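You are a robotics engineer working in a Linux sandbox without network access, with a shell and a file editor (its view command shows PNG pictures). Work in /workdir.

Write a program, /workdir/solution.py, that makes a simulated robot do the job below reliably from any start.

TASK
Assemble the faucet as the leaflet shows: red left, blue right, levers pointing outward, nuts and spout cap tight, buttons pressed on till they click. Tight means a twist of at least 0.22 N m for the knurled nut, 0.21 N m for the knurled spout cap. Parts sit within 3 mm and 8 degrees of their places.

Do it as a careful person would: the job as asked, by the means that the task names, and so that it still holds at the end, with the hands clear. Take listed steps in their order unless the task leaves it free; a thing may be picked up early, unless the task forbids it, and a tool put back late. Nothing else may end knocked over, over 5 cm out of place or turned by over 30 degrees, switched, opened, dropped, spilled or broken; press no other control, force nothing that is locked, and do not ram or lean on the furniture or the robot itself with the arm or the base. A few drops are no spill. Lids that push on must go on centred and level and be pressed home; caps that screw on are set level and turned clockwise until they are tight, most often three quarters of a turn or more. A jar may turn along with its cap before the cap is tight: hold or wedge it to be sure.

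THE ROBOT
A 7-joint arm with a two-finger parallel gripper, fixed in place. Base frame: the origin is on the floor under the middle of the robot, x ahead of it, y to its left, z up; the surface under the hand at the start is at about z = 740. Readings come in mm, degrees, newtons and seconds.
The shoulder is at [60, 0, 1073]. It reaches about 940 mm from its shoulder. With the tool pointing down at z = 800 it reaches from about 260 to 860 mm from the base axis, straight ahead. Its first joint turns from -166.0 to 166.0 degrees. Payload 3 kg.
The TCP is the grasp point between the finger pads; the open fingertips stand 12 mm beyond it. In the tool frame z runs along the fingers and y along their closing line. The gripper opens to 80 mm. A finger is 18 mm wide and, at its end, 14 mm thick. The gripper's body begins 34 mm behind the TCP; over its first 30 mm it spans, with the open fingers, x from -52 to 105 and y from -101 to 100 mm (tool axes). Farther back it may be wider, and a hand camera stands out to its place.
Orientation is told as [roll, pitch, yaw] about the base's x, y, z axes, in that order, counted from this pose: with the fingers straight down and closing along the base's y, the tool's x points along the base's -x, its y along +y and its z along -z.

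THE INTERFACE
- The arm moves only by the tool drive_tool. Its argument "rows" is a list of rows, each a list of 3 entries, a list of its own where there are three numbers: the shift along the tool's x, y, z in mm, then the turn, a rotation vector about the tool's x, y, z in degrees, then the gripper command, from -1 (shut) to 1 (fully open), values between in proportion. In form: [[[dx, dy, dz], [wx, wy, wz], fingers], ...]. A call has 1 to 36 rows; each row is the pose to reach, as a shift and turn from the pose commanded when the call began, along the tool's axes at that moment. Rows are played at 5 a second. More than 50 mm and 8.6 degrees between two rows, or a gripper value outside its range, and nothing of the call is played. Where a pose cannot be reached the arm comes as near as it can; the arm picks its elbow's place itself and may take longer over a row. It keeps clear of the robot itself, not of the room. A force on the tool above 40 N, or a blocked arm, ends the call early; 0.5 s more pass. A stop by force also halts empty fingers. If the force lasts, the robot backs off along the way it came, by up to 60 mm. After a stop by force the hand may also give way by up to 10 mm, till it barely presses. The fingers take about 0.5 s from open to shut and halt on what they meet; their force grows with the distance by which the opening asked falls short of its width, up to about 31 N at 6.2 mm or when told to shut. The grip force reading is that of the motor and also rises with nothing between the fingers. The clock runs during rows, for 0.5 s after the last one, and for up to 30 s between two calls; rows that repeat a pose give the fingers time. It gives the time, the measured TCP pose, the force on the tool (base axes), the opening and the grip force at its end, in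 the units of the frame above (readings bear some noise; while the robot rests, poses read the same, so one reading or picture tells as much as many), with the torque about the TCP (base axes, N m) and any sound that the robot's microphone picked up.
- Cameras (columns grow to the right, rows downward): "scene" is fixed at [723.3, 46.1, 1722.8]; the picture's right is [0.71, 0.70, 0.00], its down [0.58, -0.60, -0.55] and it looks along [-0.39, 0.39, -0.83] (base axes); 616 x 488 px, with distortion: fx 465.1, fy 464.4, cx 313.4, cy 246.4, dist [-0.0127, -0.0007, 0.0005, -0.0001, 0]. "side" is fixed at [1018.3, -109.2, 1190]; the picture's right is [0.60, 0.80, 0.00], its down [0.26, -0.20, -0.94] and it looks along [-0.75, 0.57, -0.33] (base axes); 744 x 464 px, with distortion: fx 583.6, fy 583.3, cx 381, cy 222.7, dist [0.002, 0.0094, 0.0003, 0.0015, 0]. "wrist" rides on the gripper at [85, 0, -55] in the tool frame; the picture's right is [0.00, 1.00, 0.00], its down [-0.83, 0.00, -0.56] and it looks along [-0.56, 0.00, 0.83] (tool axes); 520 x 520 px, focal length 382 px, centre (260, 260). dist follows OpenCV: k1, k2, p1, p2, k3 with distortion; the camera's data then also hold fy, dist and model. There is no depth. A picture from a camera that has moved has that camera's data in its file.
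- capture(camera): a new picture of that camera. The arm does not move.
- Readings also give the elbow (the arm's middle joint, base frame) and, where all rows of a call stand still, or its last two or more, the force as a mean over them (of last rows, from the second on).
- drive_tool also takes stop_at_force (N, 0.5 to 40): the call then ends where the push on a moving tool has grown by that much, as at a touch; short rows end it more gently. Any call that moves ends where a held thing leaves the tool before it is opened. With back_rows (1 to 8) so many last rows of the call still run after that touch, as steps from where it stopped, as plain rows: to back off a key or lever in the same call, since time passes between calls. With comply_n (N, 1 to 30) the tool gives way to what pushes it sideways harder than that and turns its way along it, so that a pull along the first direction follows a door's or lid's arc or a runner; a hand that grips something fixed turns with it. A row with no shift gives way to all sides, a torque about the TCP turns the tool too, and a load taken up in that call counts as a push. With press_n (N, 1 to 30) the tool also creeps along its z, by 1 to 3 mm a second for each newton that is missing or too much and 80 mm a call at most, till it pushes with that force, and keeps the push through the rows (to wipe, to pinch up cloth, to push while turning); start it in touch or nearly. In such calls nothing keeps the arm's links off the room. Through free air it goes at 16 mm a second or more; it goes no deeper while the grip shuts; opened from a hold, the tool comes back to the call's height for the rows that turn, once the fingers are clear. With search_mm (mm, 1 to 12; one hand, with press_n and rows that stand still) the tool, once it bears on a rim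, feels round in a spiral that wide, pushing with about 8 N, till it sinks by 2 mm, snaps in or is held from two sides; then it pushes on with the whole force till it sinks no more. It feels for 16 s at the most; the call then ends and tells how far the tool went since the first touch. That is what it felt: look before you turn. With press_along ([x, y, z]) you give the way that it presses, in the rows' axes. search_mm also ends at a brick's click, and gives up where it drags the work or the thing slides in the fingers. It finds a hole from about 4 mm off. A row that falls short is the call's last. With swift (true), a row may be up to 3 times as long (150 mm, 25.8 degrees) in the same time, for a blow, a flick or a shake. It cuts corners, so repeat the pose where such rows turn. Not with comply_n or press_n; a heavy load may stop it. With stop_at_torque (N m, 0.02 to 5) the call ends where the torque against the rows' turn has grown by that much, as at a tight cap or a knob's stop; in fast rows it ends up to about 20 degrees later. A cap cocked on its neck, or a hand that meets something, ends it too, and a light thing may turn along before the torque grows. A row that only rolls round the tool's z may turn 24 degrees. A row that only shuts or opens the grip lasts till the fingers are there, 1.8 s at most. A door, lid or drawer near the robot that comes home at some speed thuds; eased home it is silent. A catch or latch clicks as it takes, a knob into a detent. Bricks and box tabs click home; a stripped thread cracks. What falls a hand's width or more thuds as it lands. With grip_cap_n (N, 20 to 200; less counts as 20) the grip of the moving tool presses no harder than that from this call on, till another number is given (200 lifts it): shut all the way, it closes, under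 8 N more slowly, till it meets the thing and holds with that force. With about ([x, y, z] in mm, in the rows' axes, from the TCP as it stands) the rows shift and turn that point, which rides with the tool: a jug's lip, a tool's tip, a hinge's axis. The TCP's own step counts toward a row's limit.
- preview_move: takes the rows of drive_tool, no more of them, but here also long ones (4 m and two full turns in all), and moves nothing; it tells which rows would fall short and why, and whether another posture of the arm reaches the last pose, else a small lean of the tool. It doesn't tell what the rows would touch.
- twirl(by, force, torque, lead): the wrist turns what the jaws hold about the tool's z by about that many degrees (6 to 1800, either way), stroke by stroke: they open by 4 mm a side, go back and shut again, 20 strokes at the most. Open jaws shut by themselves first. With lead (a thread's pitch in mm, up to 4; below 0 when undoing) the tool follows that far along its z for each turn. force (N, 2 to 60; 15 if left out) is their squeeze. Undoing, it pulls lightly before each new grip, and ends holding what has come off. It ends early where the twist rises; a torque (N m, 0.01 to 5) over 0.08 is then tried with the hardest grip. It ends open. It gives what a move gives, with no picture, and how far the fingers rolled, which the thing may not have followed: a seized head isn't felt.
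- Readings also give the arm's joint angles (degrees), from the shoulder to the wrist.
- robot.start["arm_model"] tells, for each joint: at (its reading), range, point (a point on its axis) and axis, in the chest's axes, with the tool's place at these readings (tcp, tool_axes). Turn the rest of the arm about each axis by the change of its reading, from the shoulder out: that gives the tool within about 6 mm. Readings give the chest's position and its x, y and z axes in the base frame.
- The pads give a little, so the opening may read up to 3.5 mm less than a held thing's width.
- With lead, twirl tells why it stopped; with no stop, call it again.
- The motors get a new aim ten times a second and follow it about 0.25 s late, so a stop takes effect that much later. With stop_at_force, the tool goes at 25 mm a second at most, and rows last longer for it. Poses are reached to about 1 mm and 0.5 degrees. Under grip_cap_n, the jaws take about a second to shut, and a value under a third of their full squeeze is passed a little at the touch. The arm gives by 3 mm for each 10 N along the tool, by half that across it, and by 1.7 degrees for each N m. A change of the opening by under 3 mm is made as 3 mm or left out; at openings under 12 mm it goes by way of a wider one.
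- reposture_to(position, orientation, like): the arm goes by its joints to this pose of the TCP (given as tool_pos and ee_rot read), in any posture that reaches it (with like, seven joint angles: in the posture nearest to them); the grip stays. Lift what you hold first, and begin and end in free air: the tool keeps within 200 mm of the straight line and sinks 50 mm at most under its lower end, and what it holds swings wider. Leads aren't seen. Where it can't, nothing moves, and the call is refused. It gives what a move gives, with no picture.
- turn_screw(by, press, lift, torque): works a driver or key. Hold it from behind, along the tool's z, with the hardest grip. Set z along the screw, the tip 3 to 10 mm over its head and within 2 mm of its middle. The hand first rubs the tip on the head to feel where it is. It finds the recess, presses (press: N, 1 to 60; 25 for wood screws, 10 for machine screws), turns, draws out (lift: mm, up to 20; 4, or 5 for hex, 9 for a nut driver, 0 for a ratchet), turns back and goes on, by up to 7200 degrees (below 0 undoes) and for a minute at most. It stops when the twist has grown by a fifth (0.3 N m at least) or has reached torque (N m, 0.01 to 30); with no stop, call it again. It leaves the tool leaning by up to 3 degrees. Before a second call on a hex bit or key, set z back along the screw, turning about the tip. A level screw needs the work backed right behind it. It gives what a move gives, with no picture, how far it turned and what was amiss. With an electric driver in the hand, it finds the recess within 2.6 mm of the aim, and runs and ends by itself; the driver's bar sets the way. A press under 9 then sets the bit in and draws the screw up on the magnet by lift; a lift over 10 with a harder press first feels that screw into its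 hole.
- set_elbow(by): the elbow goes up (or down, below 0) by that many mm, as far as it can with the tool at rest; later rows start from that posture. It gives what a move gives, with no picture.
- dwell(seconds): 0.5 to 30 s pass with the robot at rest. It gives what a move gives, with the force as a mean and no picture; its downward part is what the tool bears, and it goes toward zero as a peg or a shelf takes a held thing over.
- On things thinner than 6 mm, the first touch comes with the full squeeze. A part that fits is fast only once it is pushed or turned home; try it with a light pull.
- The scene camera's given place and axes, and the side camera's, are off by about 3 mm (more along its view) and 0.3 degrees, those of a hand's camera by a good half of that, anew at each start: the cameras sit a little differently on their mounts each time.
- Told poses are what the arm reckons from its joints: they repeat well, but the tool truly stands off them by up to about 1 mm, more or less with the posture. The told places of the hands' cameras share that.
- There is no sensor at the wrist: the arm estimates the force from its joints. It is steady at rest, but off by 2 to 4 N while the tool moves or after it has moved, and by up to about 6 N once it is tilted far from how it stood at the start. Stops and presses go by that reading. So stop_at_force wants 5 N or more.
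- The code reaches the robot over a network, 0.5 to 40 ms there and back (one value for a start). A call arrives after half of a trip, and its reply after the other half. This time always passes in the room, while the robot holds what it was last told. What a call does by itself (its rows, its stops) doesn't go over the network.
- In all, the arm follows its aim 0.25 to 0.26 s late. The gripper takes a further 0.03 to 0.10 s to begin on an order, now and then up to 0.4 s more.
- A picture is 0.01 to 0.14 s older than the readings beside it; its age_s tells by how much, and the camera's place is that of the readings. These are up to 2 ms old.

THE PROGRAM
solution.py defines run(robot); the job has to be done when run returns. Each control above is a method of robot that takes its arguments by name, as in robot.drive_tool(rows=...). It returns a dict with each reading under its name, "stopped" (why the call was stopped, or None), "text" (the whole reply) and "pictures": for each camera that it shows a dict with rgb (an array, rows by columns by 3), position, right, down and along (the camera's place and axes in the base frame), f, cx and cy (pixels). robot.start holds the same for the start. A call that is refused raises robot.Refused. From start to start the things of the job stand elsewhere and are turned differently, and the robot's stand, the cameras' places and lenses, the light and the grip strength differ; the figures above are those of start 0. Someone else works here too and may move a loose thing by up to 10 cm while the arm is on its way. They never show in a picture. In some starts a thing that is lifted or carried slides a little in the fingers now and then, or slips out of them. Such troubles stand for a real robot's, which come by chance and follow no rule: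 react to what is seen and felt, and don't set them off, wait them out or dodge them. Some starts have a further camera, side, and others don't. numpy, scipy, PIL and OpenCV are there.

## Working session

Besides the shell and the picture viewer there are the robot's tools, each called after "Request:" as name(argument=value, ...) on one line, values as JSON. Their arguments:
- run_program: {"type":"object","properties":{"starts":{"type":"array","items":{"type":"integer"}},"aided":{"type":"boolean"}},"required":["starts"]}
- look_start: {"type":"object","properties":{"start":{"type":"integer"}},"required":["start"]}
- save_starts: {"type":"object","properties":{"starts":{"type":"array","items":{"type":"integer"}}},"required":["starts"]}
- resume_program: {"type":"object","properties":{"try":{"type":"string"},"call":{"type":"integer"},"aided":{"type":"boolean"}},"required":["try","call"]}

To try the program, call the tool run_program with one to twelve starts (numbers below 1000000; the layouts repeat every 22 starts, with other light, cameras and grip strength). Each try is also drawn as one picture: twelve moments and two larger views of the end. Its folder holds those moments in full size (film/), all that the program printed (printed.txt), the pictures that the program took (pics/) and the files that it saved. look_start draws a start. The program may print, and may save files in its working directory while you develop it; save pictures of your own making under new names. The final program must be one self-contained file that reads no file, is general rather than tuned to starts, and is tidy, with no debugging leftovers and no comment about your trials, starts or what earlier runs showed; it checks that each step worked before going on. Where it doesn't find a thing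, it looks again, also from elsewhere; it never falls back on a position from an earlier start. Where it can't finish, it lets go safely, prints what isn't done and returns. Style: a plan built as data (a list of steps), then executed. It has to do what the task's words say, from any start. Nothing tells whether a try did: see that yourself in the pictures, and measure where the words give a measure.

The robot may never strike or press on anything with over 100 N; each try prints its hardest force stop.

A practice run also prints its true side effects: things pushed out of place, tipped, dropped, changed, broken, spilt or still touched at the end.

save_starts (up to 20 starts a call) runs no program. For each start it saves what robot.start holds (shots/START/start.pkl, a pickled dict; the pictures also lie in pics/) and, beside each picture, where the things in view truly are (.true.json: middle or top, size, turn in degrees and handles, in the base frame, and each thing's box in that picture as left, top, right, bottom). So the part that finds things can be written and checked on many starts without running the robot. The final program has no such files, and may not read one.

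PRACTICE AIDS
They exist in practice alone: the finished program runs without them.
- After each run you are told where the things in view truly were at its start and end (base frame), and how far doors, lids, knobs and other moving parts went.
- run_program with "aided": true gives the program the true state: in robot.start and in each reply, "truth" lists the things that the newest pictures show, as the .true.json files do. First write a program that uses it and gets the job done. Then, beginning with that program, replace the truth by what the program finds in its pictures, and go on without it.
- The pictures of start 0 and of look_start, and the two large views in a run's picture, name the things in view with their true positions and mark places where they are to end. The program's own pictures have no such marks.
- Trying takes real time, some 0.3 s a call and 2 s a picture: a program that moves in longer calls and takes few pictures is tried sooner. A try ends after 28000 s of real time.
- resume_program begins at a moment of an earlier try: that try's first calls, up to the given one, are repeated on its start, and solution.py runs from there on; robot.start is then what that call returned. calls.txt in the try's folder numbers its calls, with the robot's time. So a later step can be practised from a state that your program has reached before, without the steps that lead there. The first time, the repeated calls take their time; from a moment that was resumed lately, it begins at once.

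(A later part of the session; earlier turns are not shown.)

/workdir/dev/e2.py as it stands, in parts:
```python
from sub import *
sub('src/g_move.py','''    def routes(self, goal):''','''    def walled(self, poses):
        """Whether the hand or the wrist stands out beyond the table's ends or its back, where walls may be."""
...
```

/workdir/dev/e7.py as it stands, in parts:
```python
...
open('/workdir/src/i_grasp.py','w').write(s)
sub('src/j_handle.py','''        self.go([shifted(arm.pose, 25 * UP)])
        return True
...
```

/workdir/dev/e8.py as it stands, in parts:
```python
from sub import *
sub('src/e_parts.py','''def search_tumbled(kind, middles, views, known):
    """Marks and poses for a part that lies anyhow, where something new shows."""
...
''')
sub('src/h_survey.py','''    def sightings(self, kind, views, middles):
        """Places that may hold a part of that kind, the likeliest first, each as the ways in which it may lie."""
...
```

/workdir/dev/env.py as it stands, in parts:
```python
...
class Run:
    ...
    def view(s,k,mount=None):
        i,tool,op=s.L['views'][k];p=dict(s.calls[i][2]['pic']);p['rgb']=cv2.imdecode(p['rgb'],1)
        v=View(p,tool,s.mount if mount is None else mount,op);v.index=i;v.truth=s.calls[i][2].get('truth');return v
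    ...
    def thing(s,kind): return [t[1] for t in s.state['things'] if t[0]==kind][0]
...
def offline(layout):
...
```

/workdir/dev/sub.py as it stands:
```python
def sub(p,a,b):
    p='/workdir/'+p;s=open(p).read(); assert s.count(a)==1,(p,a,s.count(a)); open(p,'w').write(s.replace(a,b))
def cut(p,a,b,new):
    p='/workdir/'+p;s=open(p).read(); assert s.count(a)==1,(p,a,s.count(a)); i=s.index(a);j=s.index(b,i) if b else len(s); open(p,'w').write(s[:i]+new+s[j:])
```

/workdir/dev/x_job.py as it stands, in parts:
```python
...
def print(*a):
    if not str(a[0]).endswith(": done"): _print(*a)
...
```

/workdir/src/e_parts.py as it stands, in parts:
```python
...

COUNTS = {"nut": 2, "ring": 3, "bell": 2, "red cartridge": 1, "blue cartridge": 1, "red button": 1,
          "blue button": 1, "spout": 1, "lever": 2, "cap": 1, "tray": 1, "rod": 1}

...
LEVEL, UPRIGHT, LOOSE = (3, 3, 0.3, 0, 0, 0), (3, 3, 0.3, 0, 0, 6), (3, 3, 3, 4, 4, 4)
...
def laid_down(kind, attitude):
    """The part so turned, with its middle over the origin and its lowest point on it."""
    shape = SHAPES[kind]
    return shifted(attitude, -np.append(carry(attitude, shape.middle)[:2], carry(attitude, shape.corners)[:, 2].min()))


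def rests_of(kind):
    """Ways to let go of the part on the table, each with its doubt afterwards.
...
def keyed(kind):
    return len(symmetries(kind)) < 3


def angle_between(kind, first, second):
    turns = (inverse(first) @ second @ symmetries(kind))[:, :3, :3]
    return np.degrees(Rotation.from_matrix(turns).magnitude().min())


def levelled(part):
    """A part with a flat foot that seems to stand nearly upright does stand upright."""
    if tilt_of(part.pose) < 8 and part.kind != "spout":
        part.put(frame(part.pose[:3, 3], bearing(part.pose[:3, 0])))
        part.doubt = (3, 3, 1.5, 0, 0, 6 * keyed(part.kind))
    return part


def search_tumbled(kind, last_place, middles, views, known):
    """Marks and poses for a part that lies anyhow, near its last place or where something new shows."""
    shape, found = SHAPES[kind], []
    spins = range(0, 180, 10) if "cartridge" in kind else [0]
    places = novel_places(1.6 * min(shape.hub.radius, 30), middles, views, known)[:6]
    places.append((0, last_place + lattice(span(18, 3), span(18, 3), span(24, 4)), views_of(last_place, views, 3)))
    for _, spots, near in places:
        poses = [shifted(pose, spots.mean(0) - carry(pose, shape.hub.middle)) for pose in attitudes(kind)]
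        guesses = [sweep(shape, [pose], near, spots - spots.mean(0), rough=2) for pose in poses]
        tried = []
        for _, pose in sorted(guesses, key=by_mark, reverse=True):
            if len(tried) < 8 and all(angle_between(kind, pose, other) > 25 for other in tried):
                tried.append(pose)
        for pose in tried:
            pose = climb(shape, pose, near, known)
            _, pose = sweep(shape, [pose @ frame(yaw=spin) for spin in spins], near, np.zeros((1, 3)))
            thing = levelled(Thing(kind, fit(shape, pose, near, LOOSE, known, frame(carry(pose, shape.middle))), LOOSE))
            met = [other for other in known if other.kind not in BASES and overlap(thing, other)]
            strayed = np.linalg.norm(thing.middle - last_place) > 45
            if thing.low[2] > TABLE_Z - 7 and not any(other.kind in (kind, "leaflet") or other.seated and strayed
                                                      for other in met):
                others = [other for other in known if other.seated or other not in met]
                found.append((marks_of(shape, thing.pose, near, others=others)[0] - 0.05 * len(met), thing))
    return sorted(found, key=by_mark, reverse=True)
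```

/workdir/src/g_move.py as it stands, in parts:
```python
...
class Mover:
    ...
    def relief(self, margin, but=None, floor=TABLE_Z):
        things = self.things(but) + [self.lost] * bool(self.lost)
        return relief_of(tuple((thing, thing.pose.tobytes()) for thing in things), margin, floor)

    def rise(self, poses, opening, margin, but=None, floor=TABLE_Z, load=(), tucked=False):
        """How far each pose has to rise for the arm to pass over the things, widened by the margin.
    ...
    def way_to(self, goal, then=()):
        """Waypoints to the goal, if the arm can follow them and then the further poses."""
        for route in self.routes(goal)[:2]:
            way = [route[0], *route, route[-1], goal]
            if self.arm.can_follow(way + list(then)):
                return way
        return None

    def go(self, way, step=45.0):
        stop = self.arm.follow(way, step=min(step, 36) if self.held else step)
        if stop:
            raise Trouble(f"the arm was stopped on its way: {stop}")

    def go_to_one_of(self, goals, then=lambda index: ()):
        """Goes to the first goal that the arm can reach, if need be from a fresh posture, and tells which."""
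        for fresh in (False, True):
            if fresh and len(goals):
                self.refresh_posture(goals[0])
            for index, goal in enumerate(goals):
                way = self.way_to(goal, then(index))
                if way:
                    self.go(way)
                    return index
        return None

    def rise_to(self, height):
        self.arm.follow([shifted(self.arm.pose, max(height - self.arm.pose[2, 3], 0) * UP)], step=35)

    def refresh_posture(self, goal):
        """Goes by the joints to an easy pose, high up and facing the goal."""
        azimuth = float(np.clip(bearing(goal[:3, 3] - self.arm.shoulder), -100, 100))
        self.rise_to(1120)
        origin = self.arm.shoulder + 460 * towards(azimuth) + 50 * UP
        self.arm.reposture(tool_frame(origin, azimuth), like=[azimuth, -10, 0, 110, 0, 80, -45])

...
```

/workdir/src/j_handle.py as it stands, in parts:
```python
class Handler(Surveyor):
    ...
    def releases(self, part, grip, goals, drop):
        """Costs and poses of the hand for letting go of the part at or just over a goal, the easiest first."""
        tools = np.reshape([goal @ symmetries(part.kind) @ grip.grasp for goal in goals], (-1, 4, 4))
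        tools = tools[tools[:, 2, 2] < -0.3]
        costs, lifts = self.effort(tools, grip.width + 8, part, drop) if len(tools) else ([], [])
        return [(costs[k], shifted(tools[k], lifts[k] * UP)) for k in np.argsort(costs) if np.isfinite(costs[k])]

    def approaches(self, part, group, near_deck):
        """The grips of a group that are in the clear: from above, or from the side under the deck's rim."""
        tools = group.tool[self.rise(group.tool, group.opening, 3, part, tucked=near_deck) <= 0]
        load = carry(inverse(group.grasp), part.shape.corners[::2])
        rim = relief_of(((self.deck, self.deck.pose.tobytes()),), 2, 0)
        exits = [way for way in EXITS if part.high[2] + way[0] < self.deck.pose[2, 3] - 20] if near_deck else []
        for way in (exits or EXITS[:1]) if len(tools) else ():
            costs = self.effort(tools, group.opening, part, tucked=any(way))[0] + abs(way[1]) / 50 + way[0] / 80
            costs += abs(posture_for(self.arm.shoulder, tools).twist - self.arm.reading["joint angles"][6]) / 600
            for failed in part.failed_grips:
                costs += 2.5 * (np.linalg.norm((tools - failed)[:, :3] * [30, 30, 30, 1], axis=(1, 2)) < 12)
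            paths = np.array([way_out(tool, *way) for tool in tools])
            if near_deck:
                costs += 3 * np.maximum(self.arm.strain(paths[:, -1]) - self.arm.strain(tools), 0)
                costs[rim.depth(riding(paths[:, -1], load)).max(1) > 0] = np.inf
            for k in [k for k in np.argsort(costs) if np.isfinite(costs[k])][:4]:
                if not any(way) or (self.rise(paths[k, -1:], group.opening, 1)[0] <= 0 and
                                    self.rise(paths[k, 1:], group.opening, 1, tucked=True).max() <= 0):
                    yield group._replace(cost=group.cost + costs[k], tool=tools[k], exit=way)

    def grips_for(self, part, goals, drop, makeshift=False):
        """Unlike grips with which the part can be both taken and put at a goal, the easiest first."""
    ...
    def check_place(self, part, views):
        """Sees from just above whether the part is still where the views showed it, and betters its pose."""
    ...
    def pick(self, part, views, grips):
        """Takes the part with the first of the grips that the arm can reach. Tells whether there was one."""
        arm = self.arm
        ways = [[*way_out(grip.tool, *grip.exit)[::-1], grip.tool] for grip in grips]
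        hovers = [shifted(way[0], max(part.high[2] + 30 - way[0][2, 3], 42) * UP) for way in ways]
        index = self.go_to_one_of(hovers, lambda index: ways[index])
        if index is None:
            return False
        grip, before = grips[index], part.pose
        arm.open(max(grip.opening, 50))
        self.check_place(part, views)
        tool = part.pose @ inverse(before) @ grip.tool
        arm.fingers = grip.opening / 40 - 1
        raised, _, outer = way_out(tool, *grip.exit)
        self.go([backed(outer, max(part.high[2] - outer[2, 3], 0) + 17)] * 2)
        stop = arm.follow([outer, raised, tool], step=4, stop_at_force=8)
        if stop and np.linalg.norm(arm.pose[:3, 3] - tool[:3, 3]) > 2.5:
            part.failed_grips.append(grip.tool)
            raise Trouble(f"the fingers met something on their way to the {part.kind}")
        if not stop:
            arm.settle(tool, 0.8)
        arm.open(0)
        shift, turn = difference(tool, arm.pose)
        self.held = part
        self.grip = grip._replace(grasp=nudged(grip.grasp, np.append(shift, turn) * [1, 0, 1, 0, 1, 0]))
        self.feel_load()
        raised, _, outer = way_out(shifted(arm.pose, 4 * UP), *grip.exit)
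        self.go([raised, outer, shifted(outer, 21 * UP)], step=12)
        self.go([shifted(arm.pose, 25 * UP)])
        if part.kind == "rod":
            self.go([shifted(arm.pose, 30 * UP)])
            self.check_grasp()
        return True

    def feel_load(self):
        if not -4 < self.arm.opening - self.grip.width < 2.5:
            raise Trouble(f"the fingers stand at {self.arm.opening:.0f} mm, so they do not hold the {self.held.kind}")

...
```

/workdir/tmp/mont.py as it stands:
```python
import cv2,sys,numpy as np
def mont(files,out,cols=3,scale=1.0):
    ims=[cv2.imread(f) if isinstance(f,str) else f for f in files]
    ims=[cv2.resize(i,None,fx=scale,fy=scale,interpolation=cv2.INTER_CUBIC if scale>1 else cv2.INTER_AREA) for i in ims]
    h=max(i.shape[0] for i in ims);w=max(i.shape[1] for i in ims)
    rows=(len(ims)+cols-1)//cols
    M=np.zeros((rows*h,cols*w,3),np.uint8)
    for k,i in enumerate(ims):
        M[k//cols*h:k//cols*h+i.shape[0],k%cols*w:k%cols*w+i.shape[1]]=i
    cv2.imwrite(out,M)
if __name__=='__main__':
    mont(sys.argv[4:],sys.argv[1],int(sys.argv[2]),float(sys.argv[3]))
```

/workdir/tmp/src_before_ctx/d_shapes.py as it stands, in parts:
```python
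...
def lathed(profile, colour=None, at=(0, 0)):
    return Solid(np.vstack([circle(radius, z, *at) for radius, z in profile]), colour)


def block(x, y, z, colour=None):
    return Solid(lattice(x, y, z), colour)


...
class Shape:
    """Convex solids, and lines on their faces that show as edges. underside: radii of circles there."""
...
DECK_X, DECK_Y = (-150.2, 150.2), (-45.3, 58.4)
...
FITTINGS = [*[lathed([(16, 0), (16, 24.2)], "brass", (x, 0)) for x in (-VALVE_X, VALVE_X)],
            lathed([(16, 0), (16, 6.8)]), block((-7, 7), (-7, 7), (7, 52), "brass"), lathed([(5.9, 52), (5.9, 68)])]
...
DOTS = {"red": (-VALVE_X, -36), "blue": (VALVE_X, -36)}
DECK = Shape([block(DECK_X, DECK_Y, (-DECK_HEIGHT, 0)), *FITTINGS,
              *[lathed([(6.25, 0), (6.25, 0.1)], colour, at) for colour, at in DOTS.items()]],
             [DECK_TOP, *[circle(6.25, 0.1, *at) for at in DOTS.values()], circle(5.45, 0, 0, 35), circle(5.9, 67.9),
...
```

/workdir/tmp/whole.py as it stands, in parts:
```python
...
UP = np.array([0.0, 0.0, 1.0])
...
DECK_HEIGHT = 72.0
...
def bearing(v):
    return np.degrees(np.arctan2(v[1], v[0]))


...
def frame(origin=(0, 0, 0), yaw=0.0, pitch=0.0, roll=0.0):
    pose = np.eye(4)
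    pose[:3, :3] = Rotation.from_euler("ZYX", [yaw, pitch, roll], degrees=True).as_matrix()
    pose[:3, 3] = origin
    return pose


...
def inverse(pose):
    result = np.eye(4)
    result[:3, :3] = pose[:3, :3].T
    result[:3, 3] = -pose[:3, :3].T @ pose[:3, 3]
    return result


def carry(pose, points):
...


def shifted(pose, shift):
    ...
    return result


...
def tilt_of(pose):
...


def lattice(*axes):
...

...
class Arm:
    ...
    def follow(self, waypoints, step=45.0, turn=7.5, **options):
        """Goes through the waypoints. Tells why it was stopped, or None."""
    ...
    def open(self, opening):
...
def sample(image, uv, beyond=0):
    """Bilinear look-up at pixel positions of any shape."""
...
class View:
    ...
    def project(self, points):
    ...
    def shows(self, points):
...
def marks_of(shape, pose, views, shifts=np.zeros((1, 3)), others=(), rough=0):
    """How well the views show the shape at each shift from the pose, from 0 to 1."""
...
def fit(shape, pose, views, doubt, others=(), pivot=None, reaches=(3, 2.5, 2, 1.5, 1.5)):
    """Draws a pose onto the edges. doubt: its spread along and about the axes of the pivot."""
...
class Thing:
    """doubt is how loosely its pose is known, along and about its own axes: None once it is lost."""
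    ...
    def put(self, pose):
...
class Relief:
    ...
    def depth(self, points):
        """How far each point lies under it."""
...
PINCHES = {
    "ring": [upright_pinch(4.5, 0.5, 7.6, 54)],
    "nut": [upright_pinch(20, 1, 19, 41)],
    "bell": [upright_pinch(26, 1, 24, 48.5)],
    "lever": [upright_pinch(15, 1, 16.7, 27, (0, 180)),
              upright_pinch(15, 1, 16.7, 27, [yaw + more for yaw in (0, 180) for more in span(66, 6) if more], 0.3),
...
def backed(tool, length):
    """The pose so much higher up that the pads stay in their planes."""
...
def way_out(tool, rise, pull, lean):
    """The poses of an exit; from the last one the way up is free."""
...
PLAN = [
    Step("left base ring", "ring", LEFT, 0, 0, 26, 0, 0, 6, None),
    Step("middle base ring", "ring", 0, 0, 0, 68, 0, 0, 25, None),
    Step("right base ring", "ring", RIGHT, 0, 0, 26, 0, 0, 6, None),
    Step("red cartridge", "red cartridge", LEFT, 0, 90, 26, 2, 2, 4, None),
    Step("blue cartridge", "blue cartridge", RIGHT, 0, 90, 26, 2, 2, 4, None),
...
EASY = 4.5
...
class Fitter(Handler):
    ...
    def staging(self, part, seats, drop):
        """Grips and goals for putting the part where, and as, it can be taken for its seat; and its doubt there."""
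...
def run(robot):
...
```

View /workdir/tmp/m.png

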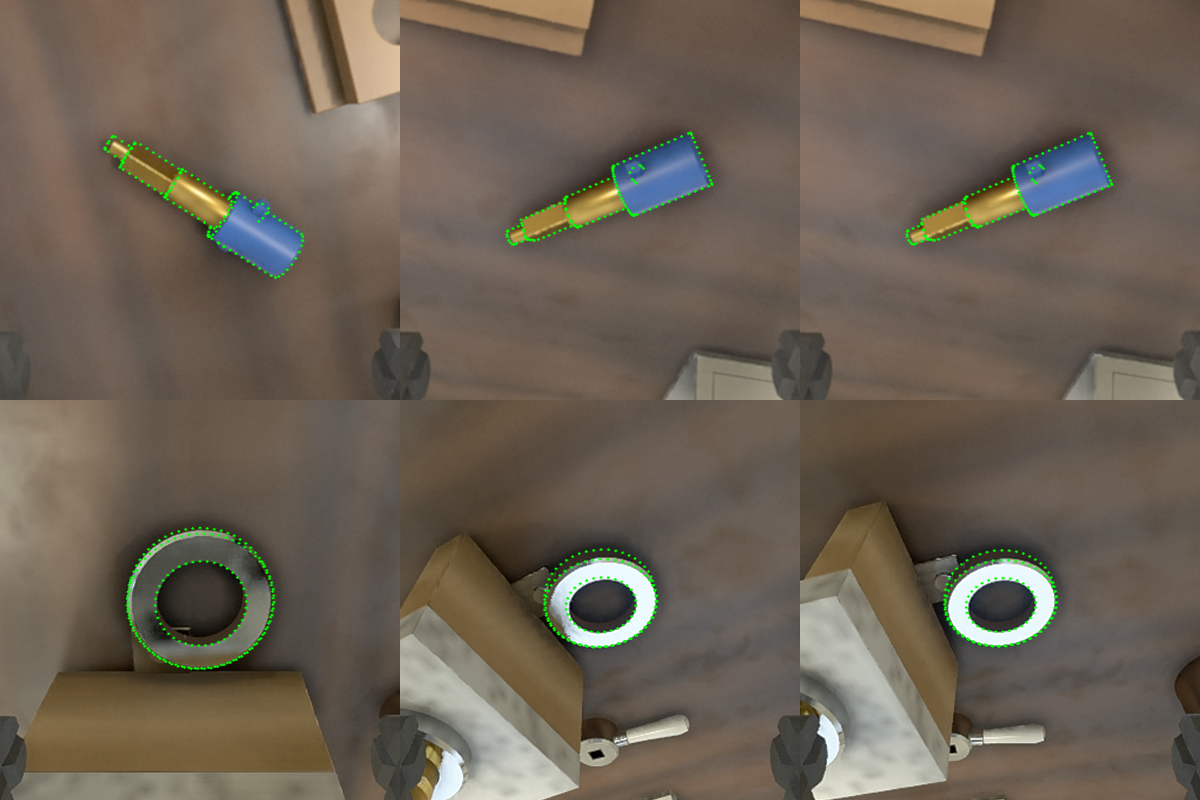

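```bash
cd /workdir/dev; cat t_feas.py t_lie.py t_drop.py x_drop.py; cat > q.py <<'E'
from env import *
r=Run('028_start85');deck=r.thing('deck')
ims=[]
def top(v,x0,x1,y0,y1,z,s=5):
    g=lattice(np.arange(y1,y0,-1/s),np.arange(x0,x1,1/s));h=len(np.arange(y1,y0,-1/s))
    P=carry(deck,np.column_stack([g[:,1],g[:,0],0*g[:,0]+z]))
    im=sample(v.rgb,v.project(P)).reshape(h,-1,3)[...,::-1]
    im=(255*(im/255.)**0.6).astype(np.uint8).copy()
    for x in range(x0,x1,10): cv2.line(im,((x-x0)*s,0),((x-x0)*s,8),(0,255,0));cv2.putText(im,str(x),((x-x0)*s,20),0,0.35,(0,255,0))
    for y in range(y0,y1,10): cv2.line(im,(0,(y1-y)*s),(8,(y1-y)*s),(0,255,0));cv2.putText(im,str(y),(10,(y1-y)*s),0,0.35,(0,255,0))
    return im
for sx in (-1,1):
    c=[]
    for k in range(40):
        v=r.view(k);e=carry(inverse(deck),v.eye);p=carry(deck,[sx*165,6,-70])
        if sx*e[0]>175 and v.shows(p[None])[0]: c.append((np.linalg.norm(v.eye-p),k,e.round()))
    for d,k,e in sorted(c,key=lambda a:a[0])[:3]:
        print(k,e);ims.append(top(r.view(k),*( (-210,-130) if sx<0 else (130,210)),-30,50,-69))
mont(ims,'/workdir/tmp/m.png',3)
E
OMP_NUM_THREADS=1 python3 q.py
```

```text
exec(open('/workdir/dev/env.py').read())
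for L in map(int,sys.argv[1:]):
    j=offline(L);out=[];t=time.time()
    for step in PLAN:
        seat,drop=j.seat(step,step.rest),float(np.clip(step.entry-step.rest-20,0.5,25))
        parts=[p for p in j.loose if p.kind==step.kind and not p.seated]
        if not parts:
            p=Thing(step.kind,j.seat(step,step.home));p.seated=True;j.loose.append(p);continue
        p=min(parts,key=lambda p:np.linalg.norm(p.middle-seat[:3,3]))
        g=j.grips_for(p,[seat],drop);tag=''
        if not g or g[0].cost>4.5:
            g2=j.staging(p,[seat],drop)[0];tag=f"STAGE({g[0].cost if g else np.inf:.1f}) ";g=g2
        if tag or g[0].cost>2.5:
            if g:
                a=tool_angles(inverse(j.deck.pose)@g[0].tool)
                out.append(f"{tag}{step.name} c{g[0].cost:.1f} s{j.arm.strain(g[0].tool[None])[0]:.1f} {a.round().astype(int)} w{g[0].width:.0f} st{posture_for(j.arm.shoulder,g[0].tool[None]).stretch[0]:.0f}{' '+str(g[0].exit) if any(g[0].exit) else ''}")
            else: out.append(f"NONE {step.name}")
        p.put(j.seat(step,step.home));p.seated=True
    print(L,round(time.time()-t),' | '.join(out),flush=True)
from env import *
rng=np.random.default_rng(1)
for L in map(int,sys.argv[1:]):
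    j=offline(L);j.loose=[t for t in j.loose if t.kind=='tray']
    for s in PLAN[:-1]:
        t=Thing(s.kind,j.seat(s,s.home));t.seated=True;j.loose.append(t)
    s=PLAN[-1];seats=[j.seat(s,s.rest)];rests,doubt=rests_of('rod')[0];t0=time.time()
    part=Thing('rod',frame([0,0,0]),doubt);j.loose.append(part)
    G=j.resting_poses(part,rests);out=[]
    for g in G:
        gs=j.grips_for(Thing('rod',g),seats,s.drop);out.append(round(gs[0].cost,1) if gs else None)
    res=[]
    for _ in range(4):
        while True:
            pose=j.deck.pose@frame((rng.uniform(-300,450),rng.uniform(-230,130),-72),rng.uniform(0,360))@rests[0]
            if j.relief(4,part,0).depth(carry(pose,np.linspace([0,0,0],[0,0,88],20))).max()<0: break
        part.put(pose);gs=j.grips_for(part,seats,s.drop);m,goals,d=j.staging(part,seats,s.drop)
        res.append((round(gs[0].cost,1) if gs else None,round(m[0].cost,1) if m else None,len(goals)))
    print(L,str(out).replace('np.float64',''),str(res).replace('np.float64',''),round(time.time()-t0),flush=True)
from env import *
def cases(ns):
  for n in ns:
    if n==17:
        r=Run('018_start17');ks=[k for k,v in enumerate(r.L['views']) if v[0]>733][:24]
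        j=job_at(r,state_of(r,'spout'));j.loose=[t for t in j.loose if t.kind!='spout'];spot=np.array([608.,-438,740])
        yield n,'spout',spot,views_of(spot,[r.view(k) for k in ks],4),j,dict(centre=[639,-466,771],tilt=93);continue
    r=Run(f'019_start{n}')
    for kind,spot,ks,st,o,c in r.L['drops']:
        if o and abs(o['centre']-spot)[:2].max()<150:
            yield n,kind,spot,[r.view(k) for k in ks],job_at(r,st),o
if __name__=='__main__':
  for n,kind,spot,views,j,o in cases(map(int,sys.argv[1:])):
    t=time.time();known=j.things()
    U=search(kind,2,j.table_cells(views,spot+level_shifts(150,CELL)),views,known)
    F=search_tumbled(kind,spot+120*UP,spot+level_shifts(110,3*CELL),views,known)
    def say(F): return [(round(float(m),2),int(np.linalg.norm(th.middle-o['centre'])),int(tilt_of(th.pose))) for m,th in F]
    print(n,kind,len(views),'z',int(o['centre'][2]),'tilt',o['tilt'],'U',say(U),'T',say(F[:3]),round(time.time()-t),flush=True)
NAMES={'base ring':'ring','knurled nut':'nut','bell cover':'bell','lever handle':'lever','knurled spout cap':'cap','lift rod':'rod'}
def body(robot):
    j = Fitter(robot); arm = j.arm
    j.take_stock(); LOG["state"] = _state(j); LOG["drops"] = []
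    rng = np.random.default_rng(int(abs(j.deck.pose[0, 3]) * 1000))
    parts = [p for p in j.loose if p.kind != "tray"]; tray = [p for p in j.loose if p.kind == "tray"]
    parts = [parts[k] for k in rng.permutation(len(parts))]
    parts.sort(key=lambda p: p.kind not in ("rod", "spout"))
    for n, part in enumerate(parts):
        try:
            views = j.inspect(part)
            if not j.pick(part, views, j.grips_for(part, [shifted(part.pose, 150 * UP)], 2.0)): continue
            mode = rng.choice(["deck", "table", "tilt"], p=[0.4, 0.15, 0.45]) if n > 1 else "table"
            spots = j.free_spots(part)
            spot = carry(j.deck.pose, [rng.uniform(-130, 130), rng.uniform(-55, 10), 0]) if mode == "deck" else spots[rng.integers(len(spots))]
            z = 925 if mode == "deck" else 850
            pitch = tool_angles(arm.pose)[1] + (rng.choice([-1, 1]) * rng.uniform(45, 65) if mode == "tilt" else 0)
            goals = [tool_frame([*spot[:2], z + 25], bearing(spot) + yaw, np.clip(pitch, -65, 65)) for yaw in rng.permutation([0, 30, -30, 60, -60, 90, -90, 180, 150])]
            goals.sort(key=lambda g: arm.strain(g[None])[0] > 0.5)
            if j.go_to_one_of(goals[:4]) is None: j.set_aside(); continue
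            part.put(j.held_pose()); j.held = None
            arm.fingers = 1.0
            arm.drive([shifted(arm.pose, k * 22 * towards(a)) for a in [rng.uniform(0, 360)] for k in (1, 2, 3)])
            arm.robot.dwell(seconds=2)
            j.loose.remove(part); spot = part.middle * [1, 1, 0] + TABLE_Z * UP
            first = len(LOG["views"])
            views, _ = next(j.search_rounds(spot))
            truth = [o for c in LOG["calls"][-12:] for o in c[2].get("truth") or [] if NAMES.get(o["name"], o["name"]) == part.kind]
            truth = [o for o in truth if all(np.linalg.norm(t.middle - o["centre"]) > 12 for t in j.loose if t.kind == part.kind)]
            o = min(truth, key=lambda o: np.linalg.norm((o["centre"] - spot)[:2])) if truth else None
            LOG["drops"].append((part.kind, spot, list(range(first, len(LOG["views"]))), _state(j), o, len(LOG["calls"])))
            note(part.kind, mode, o and (np.round(o["centre"] - spot).astype(int).tolist(), o["tilt"]))
            if o:
                pose = frame(yaw=o["yaw"], roll=o["tilt"]); part.put(shifted(pose, o["centre"] - carry(pose, part.shape.middle))); j.loose.append(part)
        except Trouble as e:
            note(part.kind, e); j.recover()
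run = _wrap(body)
35 [-295.  -47.   44.]
36 [-256.   17.   89.]
38 [-254.   -1.   91.]
16 [272. 131. 328.]
13 [ 272. -151.  329.]
```

View /workdir/tmp/m.png

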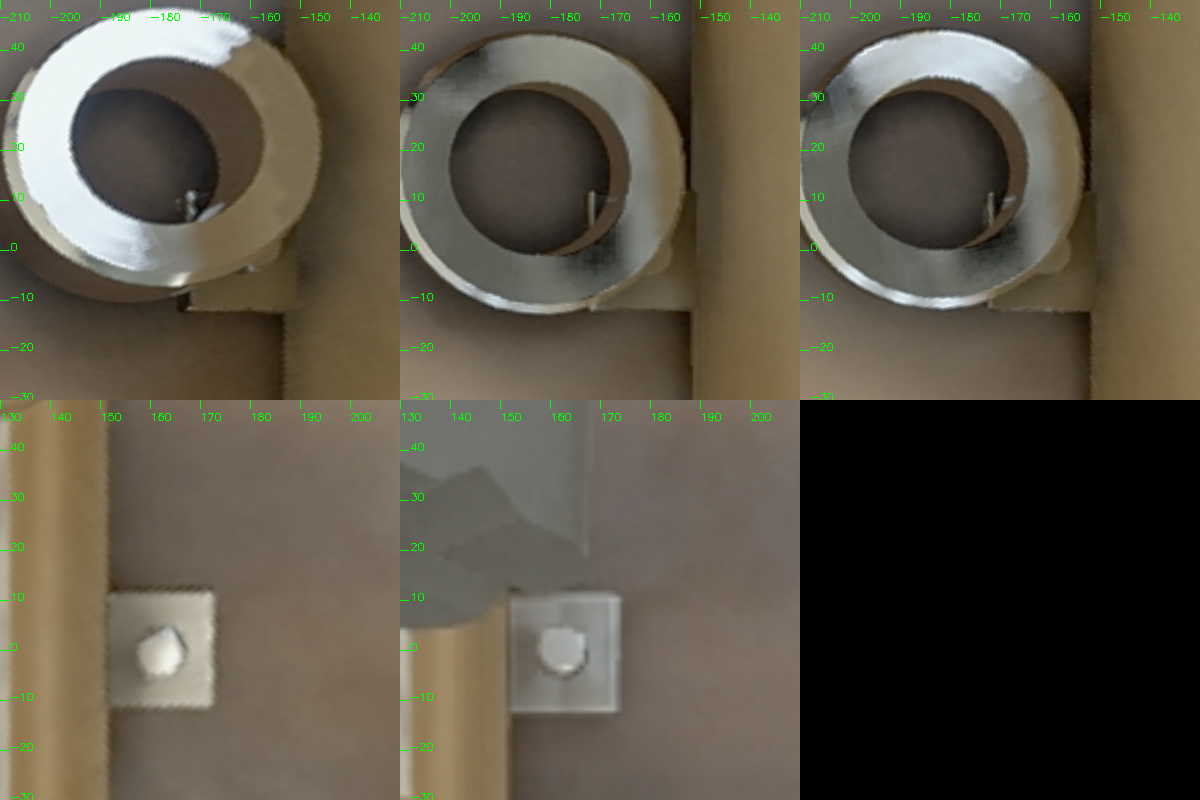

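```bash
cd /workdir/dev; nproc; free -g | head -2; cat > q.py <<'E'
from sub import *
sub('src/d_shapes.py','''DECK = Shape([block(DECK_X, DECK_Y, (-DECK_HEIGHT, 0)), *FITTINGS,
''','''BRACKETS = [*[block((x - 11.5, x + 11.5), (-12, 12), (-DECK_HEIGHT, -69)) for x in (-162, 162)],
            *[lathed([(5, -69), (5, -66)], at=(x, 0)) for x in (-162, 162)]]
DECK = Shape([block(DECK_X, DECK_Y, (-DECK_HEIGHT, 0)), *FITTINGS, *BRACKETS,
''')
sub('src/e_parts.py','''def levelled(part):
    """A part with a flat foot that seems to stand nearly upright does stand upright."""
    if tilt_of(part.pose) < 8 and part.kind != "spout":
        part.put(frame(part.pose[:3, 3], bearing(part.pose[:3, 0])))
        part.doubt = (3, 3, 1.5, 0, 0, 6 * keyed(part.kind))
    return part
''','''def levelled(part, views, others):
    """A part with a flat foot that may as well stand upright as lean a little is taken to stand upright."""
    if tilt_of(part.pose) < 10 and part.kind != "spout":
        doubt = (3, 3, 1.5, 0, 0, 6 * keyed(part.kind))
        level = fit(part.shape, frame(part.pose[:3, 3], bearing(part.pose[:3, 0])), views, doubt, others)
        marks = [marks_of(part.shape, pose, views, others=others)[0] for pose in (level, part.pose)]
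        if marks[0] > marks[1] - 0.06:
            return Thing(part.kind, level, doubt)
    return part
''')
sub('src/e_parts.py','''            thing = levelled(Thing(kind, fit(shape, pose, near, LOOSE, known, frame(carry(pose, shape.middle))), LOOSE))
''','''            pose = fit(shape, pose, near, LOOSE, known, frame(carry(pose, shape.middle)))
            thing = levelled(Thing(kind, pose, LOOSE), near, known)
''')
cut('src/g_move.py','    def go_to_one_of(','    def rise_to(','''    def first_way(self, goals, then=lambda index: ()):
        """Which goal is the first that the arm can reach, if need be from a fresh posture, and the way there."""
        for fresh in (False, True):
            if fresh and len(goals):
                self.refresh_posture(goals[0])
            for index, goal in enumerate(goals):
                way = self.way_to(goal, then(index))
                if way:
                    return index, way
        return None, []

    def go_to_one_of(self, goals, then=lambda index: ()):
        index, way = self.first_way(goals, then)
        self.go(way)
        return index

''')
sub('src/j_handle.py','''        hovers = [shifted(way[0], max(part.high[2] + 30 - way[0][2, 3], 42) * UP) for way in ways]
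        index = self.go_to_one_of(hovers, lambda index: ways[index])
        if index is None:
            return False
        grip, before = grips[index], part.pose
        arm.open(max(grip.opening, 50))
        self.check_place(part, views)
        tool = part.pose @ inverse(before) @ grip.tool
        arm.fingers = grip.opening / 40 - 1
        raised, _, outer = way_out(tool, *grip.exit)
        self.go([backed(outer, max(part.high[2] - outer[2, 3], 0) + 17)] * 2)
        stop = arm.follow([outer, raised, tool], step=4, stop_at_force=8)
        if stop and np.linalg.norm(arm.pose[:3, 3] - tool[:3, 3]) > 2.5:
            part.failed_grips.append(grip.tool)
            raise''','''        heights = [max(part.high[2] + 30 - way[0][2, 3], 42, self.rise(way[0][None], 80, 8)[0] + 5) for way in ways]
        index, way = self.first_way([shifted(way[0], height * UP) for way, height in zip(ways, heights)],
                                    lambda index: ways[index])
        if index is None:
            return False
        grip, before = grips[index], part.pose
        part.tried_grips.append(grip.tool)
        self.go(way)
        if arm.opening < 78:
            arm.open(80)
        self.check_place(part, views)
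        tool = part.pose @ inverse(before) @ grip.tool
        arm.open(grip.opening)
        raised, _, outer = way_out(tool, *grip.exit)
        self.go([backed(outer, max(part.high[2] - outer[2, 3], 0) + 17)] * 2)
        stop = arm.follow([outer, raised, tool], step=4, stop_at_force=8)
        if stop and np.linalg.norm(arm.pose[:3, 3] - tool[:3, 3]) > 2.5:
            raise''')
sub('src/j_handle.py','''        self.feel_load()
        raised, _, outer = way_out(shifted''','''        self.feel_load()
        part.tried_grips = []
        raised, _, outer = way_out(shifted''')
import re
for f in ('f_room','h_survey','j_handle'):
    p=f'/workdir/src/{f}.py';s=open(p).read().replace('failed_grips','tried_grips').replace('for failed in','for tried in').replace('(tools - failed)','(tools - tried)');open(p,'w').write(s)
E
python3 q.py
cat > t_chain.py <<'E'
from env import *
from multiprocessing import Pool
def stable(kind):
    A={'ring':[(0,0),(180,0),(90,0),(12,0)],'nut':[(180,0),(90,0)],'bell':[(90,0),(180,0),(118,0)],'cap':[(180,0),(90,0)],'red button':[(180,0),(90,0)],
       'lever':[(0,180),(0,90),(0,-90),(0,0)],'spout':[(7,92),(7,-92),(18.5,0),(2,0)],'rod':[(86.5,0)]}
    if 'cartridge' in kind: return [frame(pitch=91)@frame(yaw=s) for s in (45,-45,90,50,-50)]
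    return [frame(pitch=p,roll=r) for p,r in A[kind]]
def place(j,part,pose):
    rel=j.relief(0,part);c=carry(pose,part.shape.corners)
    d=rel.depth(c).max();pose=shifted(pose,d*UP)
    z=carry(pose,part.shape.corners)[:,2].min()
    return pose,z
def case(seed):
    rng=np.random.default_rng(seed);L=seed%22;j=offline(L);t0=time.time()
    names=[s for s in PLAN if s.kind in KINDS and s.kind!='blue button'];step=names[rng.integers(len(names))]
    for s in PLAN:
        seat=j.seat(s,s.rest)
        parts=[p for p in j.loose if p.kind==s.kind and not p.seated]
        if not parts:
            p=Thing(s.kind,seat);j.loose.append(p)
        else: p=min(parts,key=lambda p:np.linalg.norm(p.middle-seat[:3,3]))
        if s is step: break
        p.put(j.seat(s,s.home));p.seated=True
    A=stable(p.kind);a=A[rng.integers(len(A))];m0=p.middle.copy()
    for _ in range(500):
        u=rng.uniform();xy=m0+u*(seat[:3,3]-m0)+rng.normal(0,35,3)
        pose,z=place(j,p,frame([*xy[:2],740],rng.uniform(0,360))@laid_down(p.kind,a))
        c=carry(pose,p.shape.corners);d=j.relief(1,p).depth(c)
        if d.max()<0.6 and (abs(z-740)<0.5 or abs(z-j.deck.pose[2,3])<0.5 and j.relief(0,p).depth(c.mean(0)*[1,1,0])>800): break
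    else: return ''
    p.put(pose);p.doubt=LOOSE;seats=[seat];log=[]
    tag=f"{seed} {step.name} tilt{tilt_of(pose):.0f} deck{carry(inverse(j.deck.pose),p.middle).round().astype(int).tolist()} r{np.hypot(*p.middle[:2]):.0f}:"
    if ONLY: return j,p,step
    for n in range(5):
        grips=j.grips_for(p,seats,step.drop)
        if grips and grips[0].cost<EASY: log.append(f'OK{grips[0].cost:.1f}');break
        moves,goals,doubt=j.staging(p,seats,step.drop)
        if grips and (not moves or moves[0].cost>grips[0].cost-1): log.append(f'ok{grips[0].cost:.1f}');break
        if not moves: log.append('NONE');break
        rel=j.releases(p,moves[0],goals,2.0)[0][1];pose=rel@inverse(moves[0].grasp)
        log.append(f'mv{moves[0].cost:.1f}>t{tilt_of(pose):.0f}')
        if not doubt:
            opts=[frame(yaw=y)@b for b in [r[0][0] for r in rests_of(p.kind) if r[1]]+A for y in range(0,360,10)]
            b=min(opts,key=lambda b:angle_between(p.kind,b,pose))
            pose=frame([*carry(pose,p.shape.middle)[:2],740])@laid_down(p.kind,b);log[-1]+=f'>{tilt_of(pose):.0f}'
        p.put(pose)
    else: log.append('LOOP')
    return f"{tag} {' '.join(log)} ({time.time()-t0:.0f}s)"
ONLY=False;KINDS=list(PINCHES)
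if __name__=='__main__':
    if len(sys.argv)>3: KINDS=[k for k in KINDS if any(a in k for a in sys.argv[3:])]
    with Pool(NP:=int(__import__('os').environ.get('NP',4))) as P:
        for s in P.imap(case,range(int(sys.argv[1]),int(sys.argv[2]))): print(s,flush=True)
E
OMP_NUM_THREADS=1 timeout 560 python3 t_chain.py 0 120 > ../tmp/chain.txt; wc -l ../tmp/chain.txt; grep -c NONE ../tmp/chain.txt;  grep "NONE\|LOOP" ../tmp/chain.txt | sort -k2
```

```text
2
               total        used        free      shared  buff/cache   available
Mem:               3           0           3           0           0           3
44 ../tmp/chain.txt
12
21 blue cartridge tilt91 deck[200, -100, -61] r602: NONE (59s)
27 left base ring tilt90 deck[-117, -84, -45] r521: NONE (24s)
12 left lever tilt90 deck[-162, -91, -58] r618: NONE (57s)
39 lift rod tilt86 deck[207, 53, -67] r726: NONE (28s)
35 middle base ring tilt180 deck[2, 106, -68] r701: NONE (22s)
22 red button tilt180 deck[9, -194, -66] r428: NONE (33s)
16 right bell cover tilt180 deck[-183, 118, -48] r810: NONE (35s)
33 spout cap tilt180 deck[146, -75, -62] r483: NONE (74s)
20 spout cap tilt180 deck[198, -219, -62] r485: NONE (54s)
32 spout cap tilt180 deck[50, 11, 10] r543: NONE (26s)
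15 spout cap tilt90 deck[61, -81, -57] r532: NONE (22s)
13 spout cap tilt90 deck[96, -74, -57] r552: NONE (20s)
```

```bash
cd /workdir/dev; grep -v NONE ../tmp/chain.txt | sort -k2 | cut -c1-130; cat > q.py <<'E'
import t_chain,cProfile,pstats
from env import *
t_chain.ONLY=True
j,p,step=t_chain.case(20)
cProfile.run("j.staging(p,[j.seat(step,step.rest)],step.drop)",'/workdir/tmp/prof')
pstats.Stats('/workdir/tmp/prof').sort_stats('cumtime').print_stats(16)
E
OMP_NUM_THREADS=1 python3 q.py | tail -22 | cut -c1-140
```

```text
34 left base ring tilt0 deck[-48, 51, 4] r739: OK0.3 (0s)
23 left base ring tilt90 deck[-224, 77, -45] r719: OK3.9 (2s)
1 left bell cover tilt180 deck[-140, 35, 24] r650: mv7.7>t55>90 OK2.9 (48s)
43 left bell cover tilt180 deck[-71, 58, 24] r649: mv3.5>t55>90 OK2.3 (45s)
25 left bell cover tilt90 deck[-196, 80, -48] r762: mv1.9>t25>0 OK1.0 (25s)
41 left lever tilt0 deck[-135, 52, 9] r681: OK1.3 (3s)
28 left lever tilt0 deck[-306, -34, -63] r628: OK0.8 (2s)
36 left nut tilt180 deck[-131, -80, -62] r554: mv6.8>t90>90 OK3.2 (90s)
24 left nut tilt180 deck[-200, -44, -62] r617: mv3.8>t90>90 OK1.4 (46s)
29 lift rod tilt86 deck[138, 19, 5] r558: OK1.0 (1s)
7 lift rod tilt86 deck[214, -27, -67] r533: mv3.4>t86 OK0.9 (26s)
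30 middle base ring tilt0 deck[-120, -140, -68] r504: OK1.5 (1s)
42 middle base ring tilt12 deck[-42, 15, 10] r647: mv1.7>t0 OK1.4 (23s)
10 red button tilt90 deck[157, -124, -62] r438: mv1.3>t90>90 mv3.2>t25>0 OK0.5 (33s)
17 red button tilt90 deck[186, -214, -62] r497: mv4.3>t25>0 OK0.6 (25s)
38 red cartridge tilt91 deck[97, -131, -62] r592: ok5.1 (31s)
11 right base ring tilt0 deck[-478, -176, -68] r607: OK0.6 (0s)
14 right base ring tilt12 deck[-237, -142, -62] r524: OK0.8 (1s)
37 right base ring tilt90 deck[-148, 1, 27] r589: OK1.6 (2s)
40 right bell cover tilt118 deck[-253, -72, -48] r571: OK1.5 (1s)
31 right bell cover tilt118 deck[-62, -250, -48] r334: OK1.9 (1s)
19 right bell cover tilt180 deck[70, -77, -48] r578: mv6.2>t90>90 OK1.6 (71s)
5 right lever tilt0 deck[-235, 17, -63] r654: OK1.2 (3s)
4 right lever tilt0 deck[15, 120, -63] r758: mv4.3>t0 OK0.8 (86s)
8 right lever tilt90 deck[69, -43, 14] r591: mv6.7>t55>90 mv3.9>t25>0 OK0.5 (119s)
9 right nut tilt90 deck[-259, -31, -52] r571: mv2.2>t25>0 OK0.9 (26s)
6 right nut tilt90 deck[-30, -202, -52] r386: OK2.7 (1s)
18 spout cap tilt180 deck[116, -44, 10] r559: mv3.1>t90>90 OK3.3 (48s)
0 spout tilt18 deck[202, -50, -44] r662: mv4.9>t19 OK1.3 (75s)
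26 spout tilt92 deck[296, 126, -55] r840: mv4.4>t19>2 OK1.1 (100s)
2 spout tilt92 deck[362, -89, -55] r679: mv4.1>t19>2 OK2.1 (156s)
3 spout tilt92 deck[429, 26, -55] r755: mv6.2>t19>2 OK2.0 (136s)
   Ordered by: cumulative time
   List reduced from 254 to 16 due to restriction <16>

   ncalls  tottime  percall  cumtime  percall filename:lineno(function)
        1    0.000    0.000   29.090   29.090 {built-in method builtins.exec}
        1    0.000    0.000   29.090   29.090 <string>:1(<module>)
        1    0.001    0.001   29.090   29.090 /workdir/tmp/whole.py:1765(staging)
        7    0.015    0.002   19.870    2.839 /workdir/tmp/whole.py:1522(grips_for)
     1000    0.005    0.000   12.438    0.012 {built-in method builtins.sum}
     5502    0.089    0.000   12.195    0.002 /workdir/tmp/whole.py:1502(approaches)
     9398    0.054    0.000    9.416    0.001 /workdir/tmp/whole.py:1082(relief)
       26    0.015    0.001    9.277    0.357 /workdir/tmp/whole.py:1023(__init__)
       19    0.000    0.000    9.277    0.488 /workdir/tmp/whole.py:1039(relief_of)
  503/336    0.003    0.000    9.260    0.028 /workdir/tmp/whole.py:1004(patch)
      167    9.244    0.055    9.244    0.055 {dilate}
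        4    0.000    0.000    9.218    2.304 /workdir/tmp/whole.py:1663(resting_poses)
        4    0.003    0.001    9.192    2.298 /workdir/tmp/whole.py:1651(free_spots)
       20    0.000    0.000    9.185    0.459 /workdir/tmp/whole.py:1655(<genexpr>)
     4689    0.165    0.000    8.300    0.002 /workdir/tmp/whole.py:1086(rise)
     1139    0.070    0.000    7.348    0.006 /workdir/tmp/whole.py:1483(effort)
```

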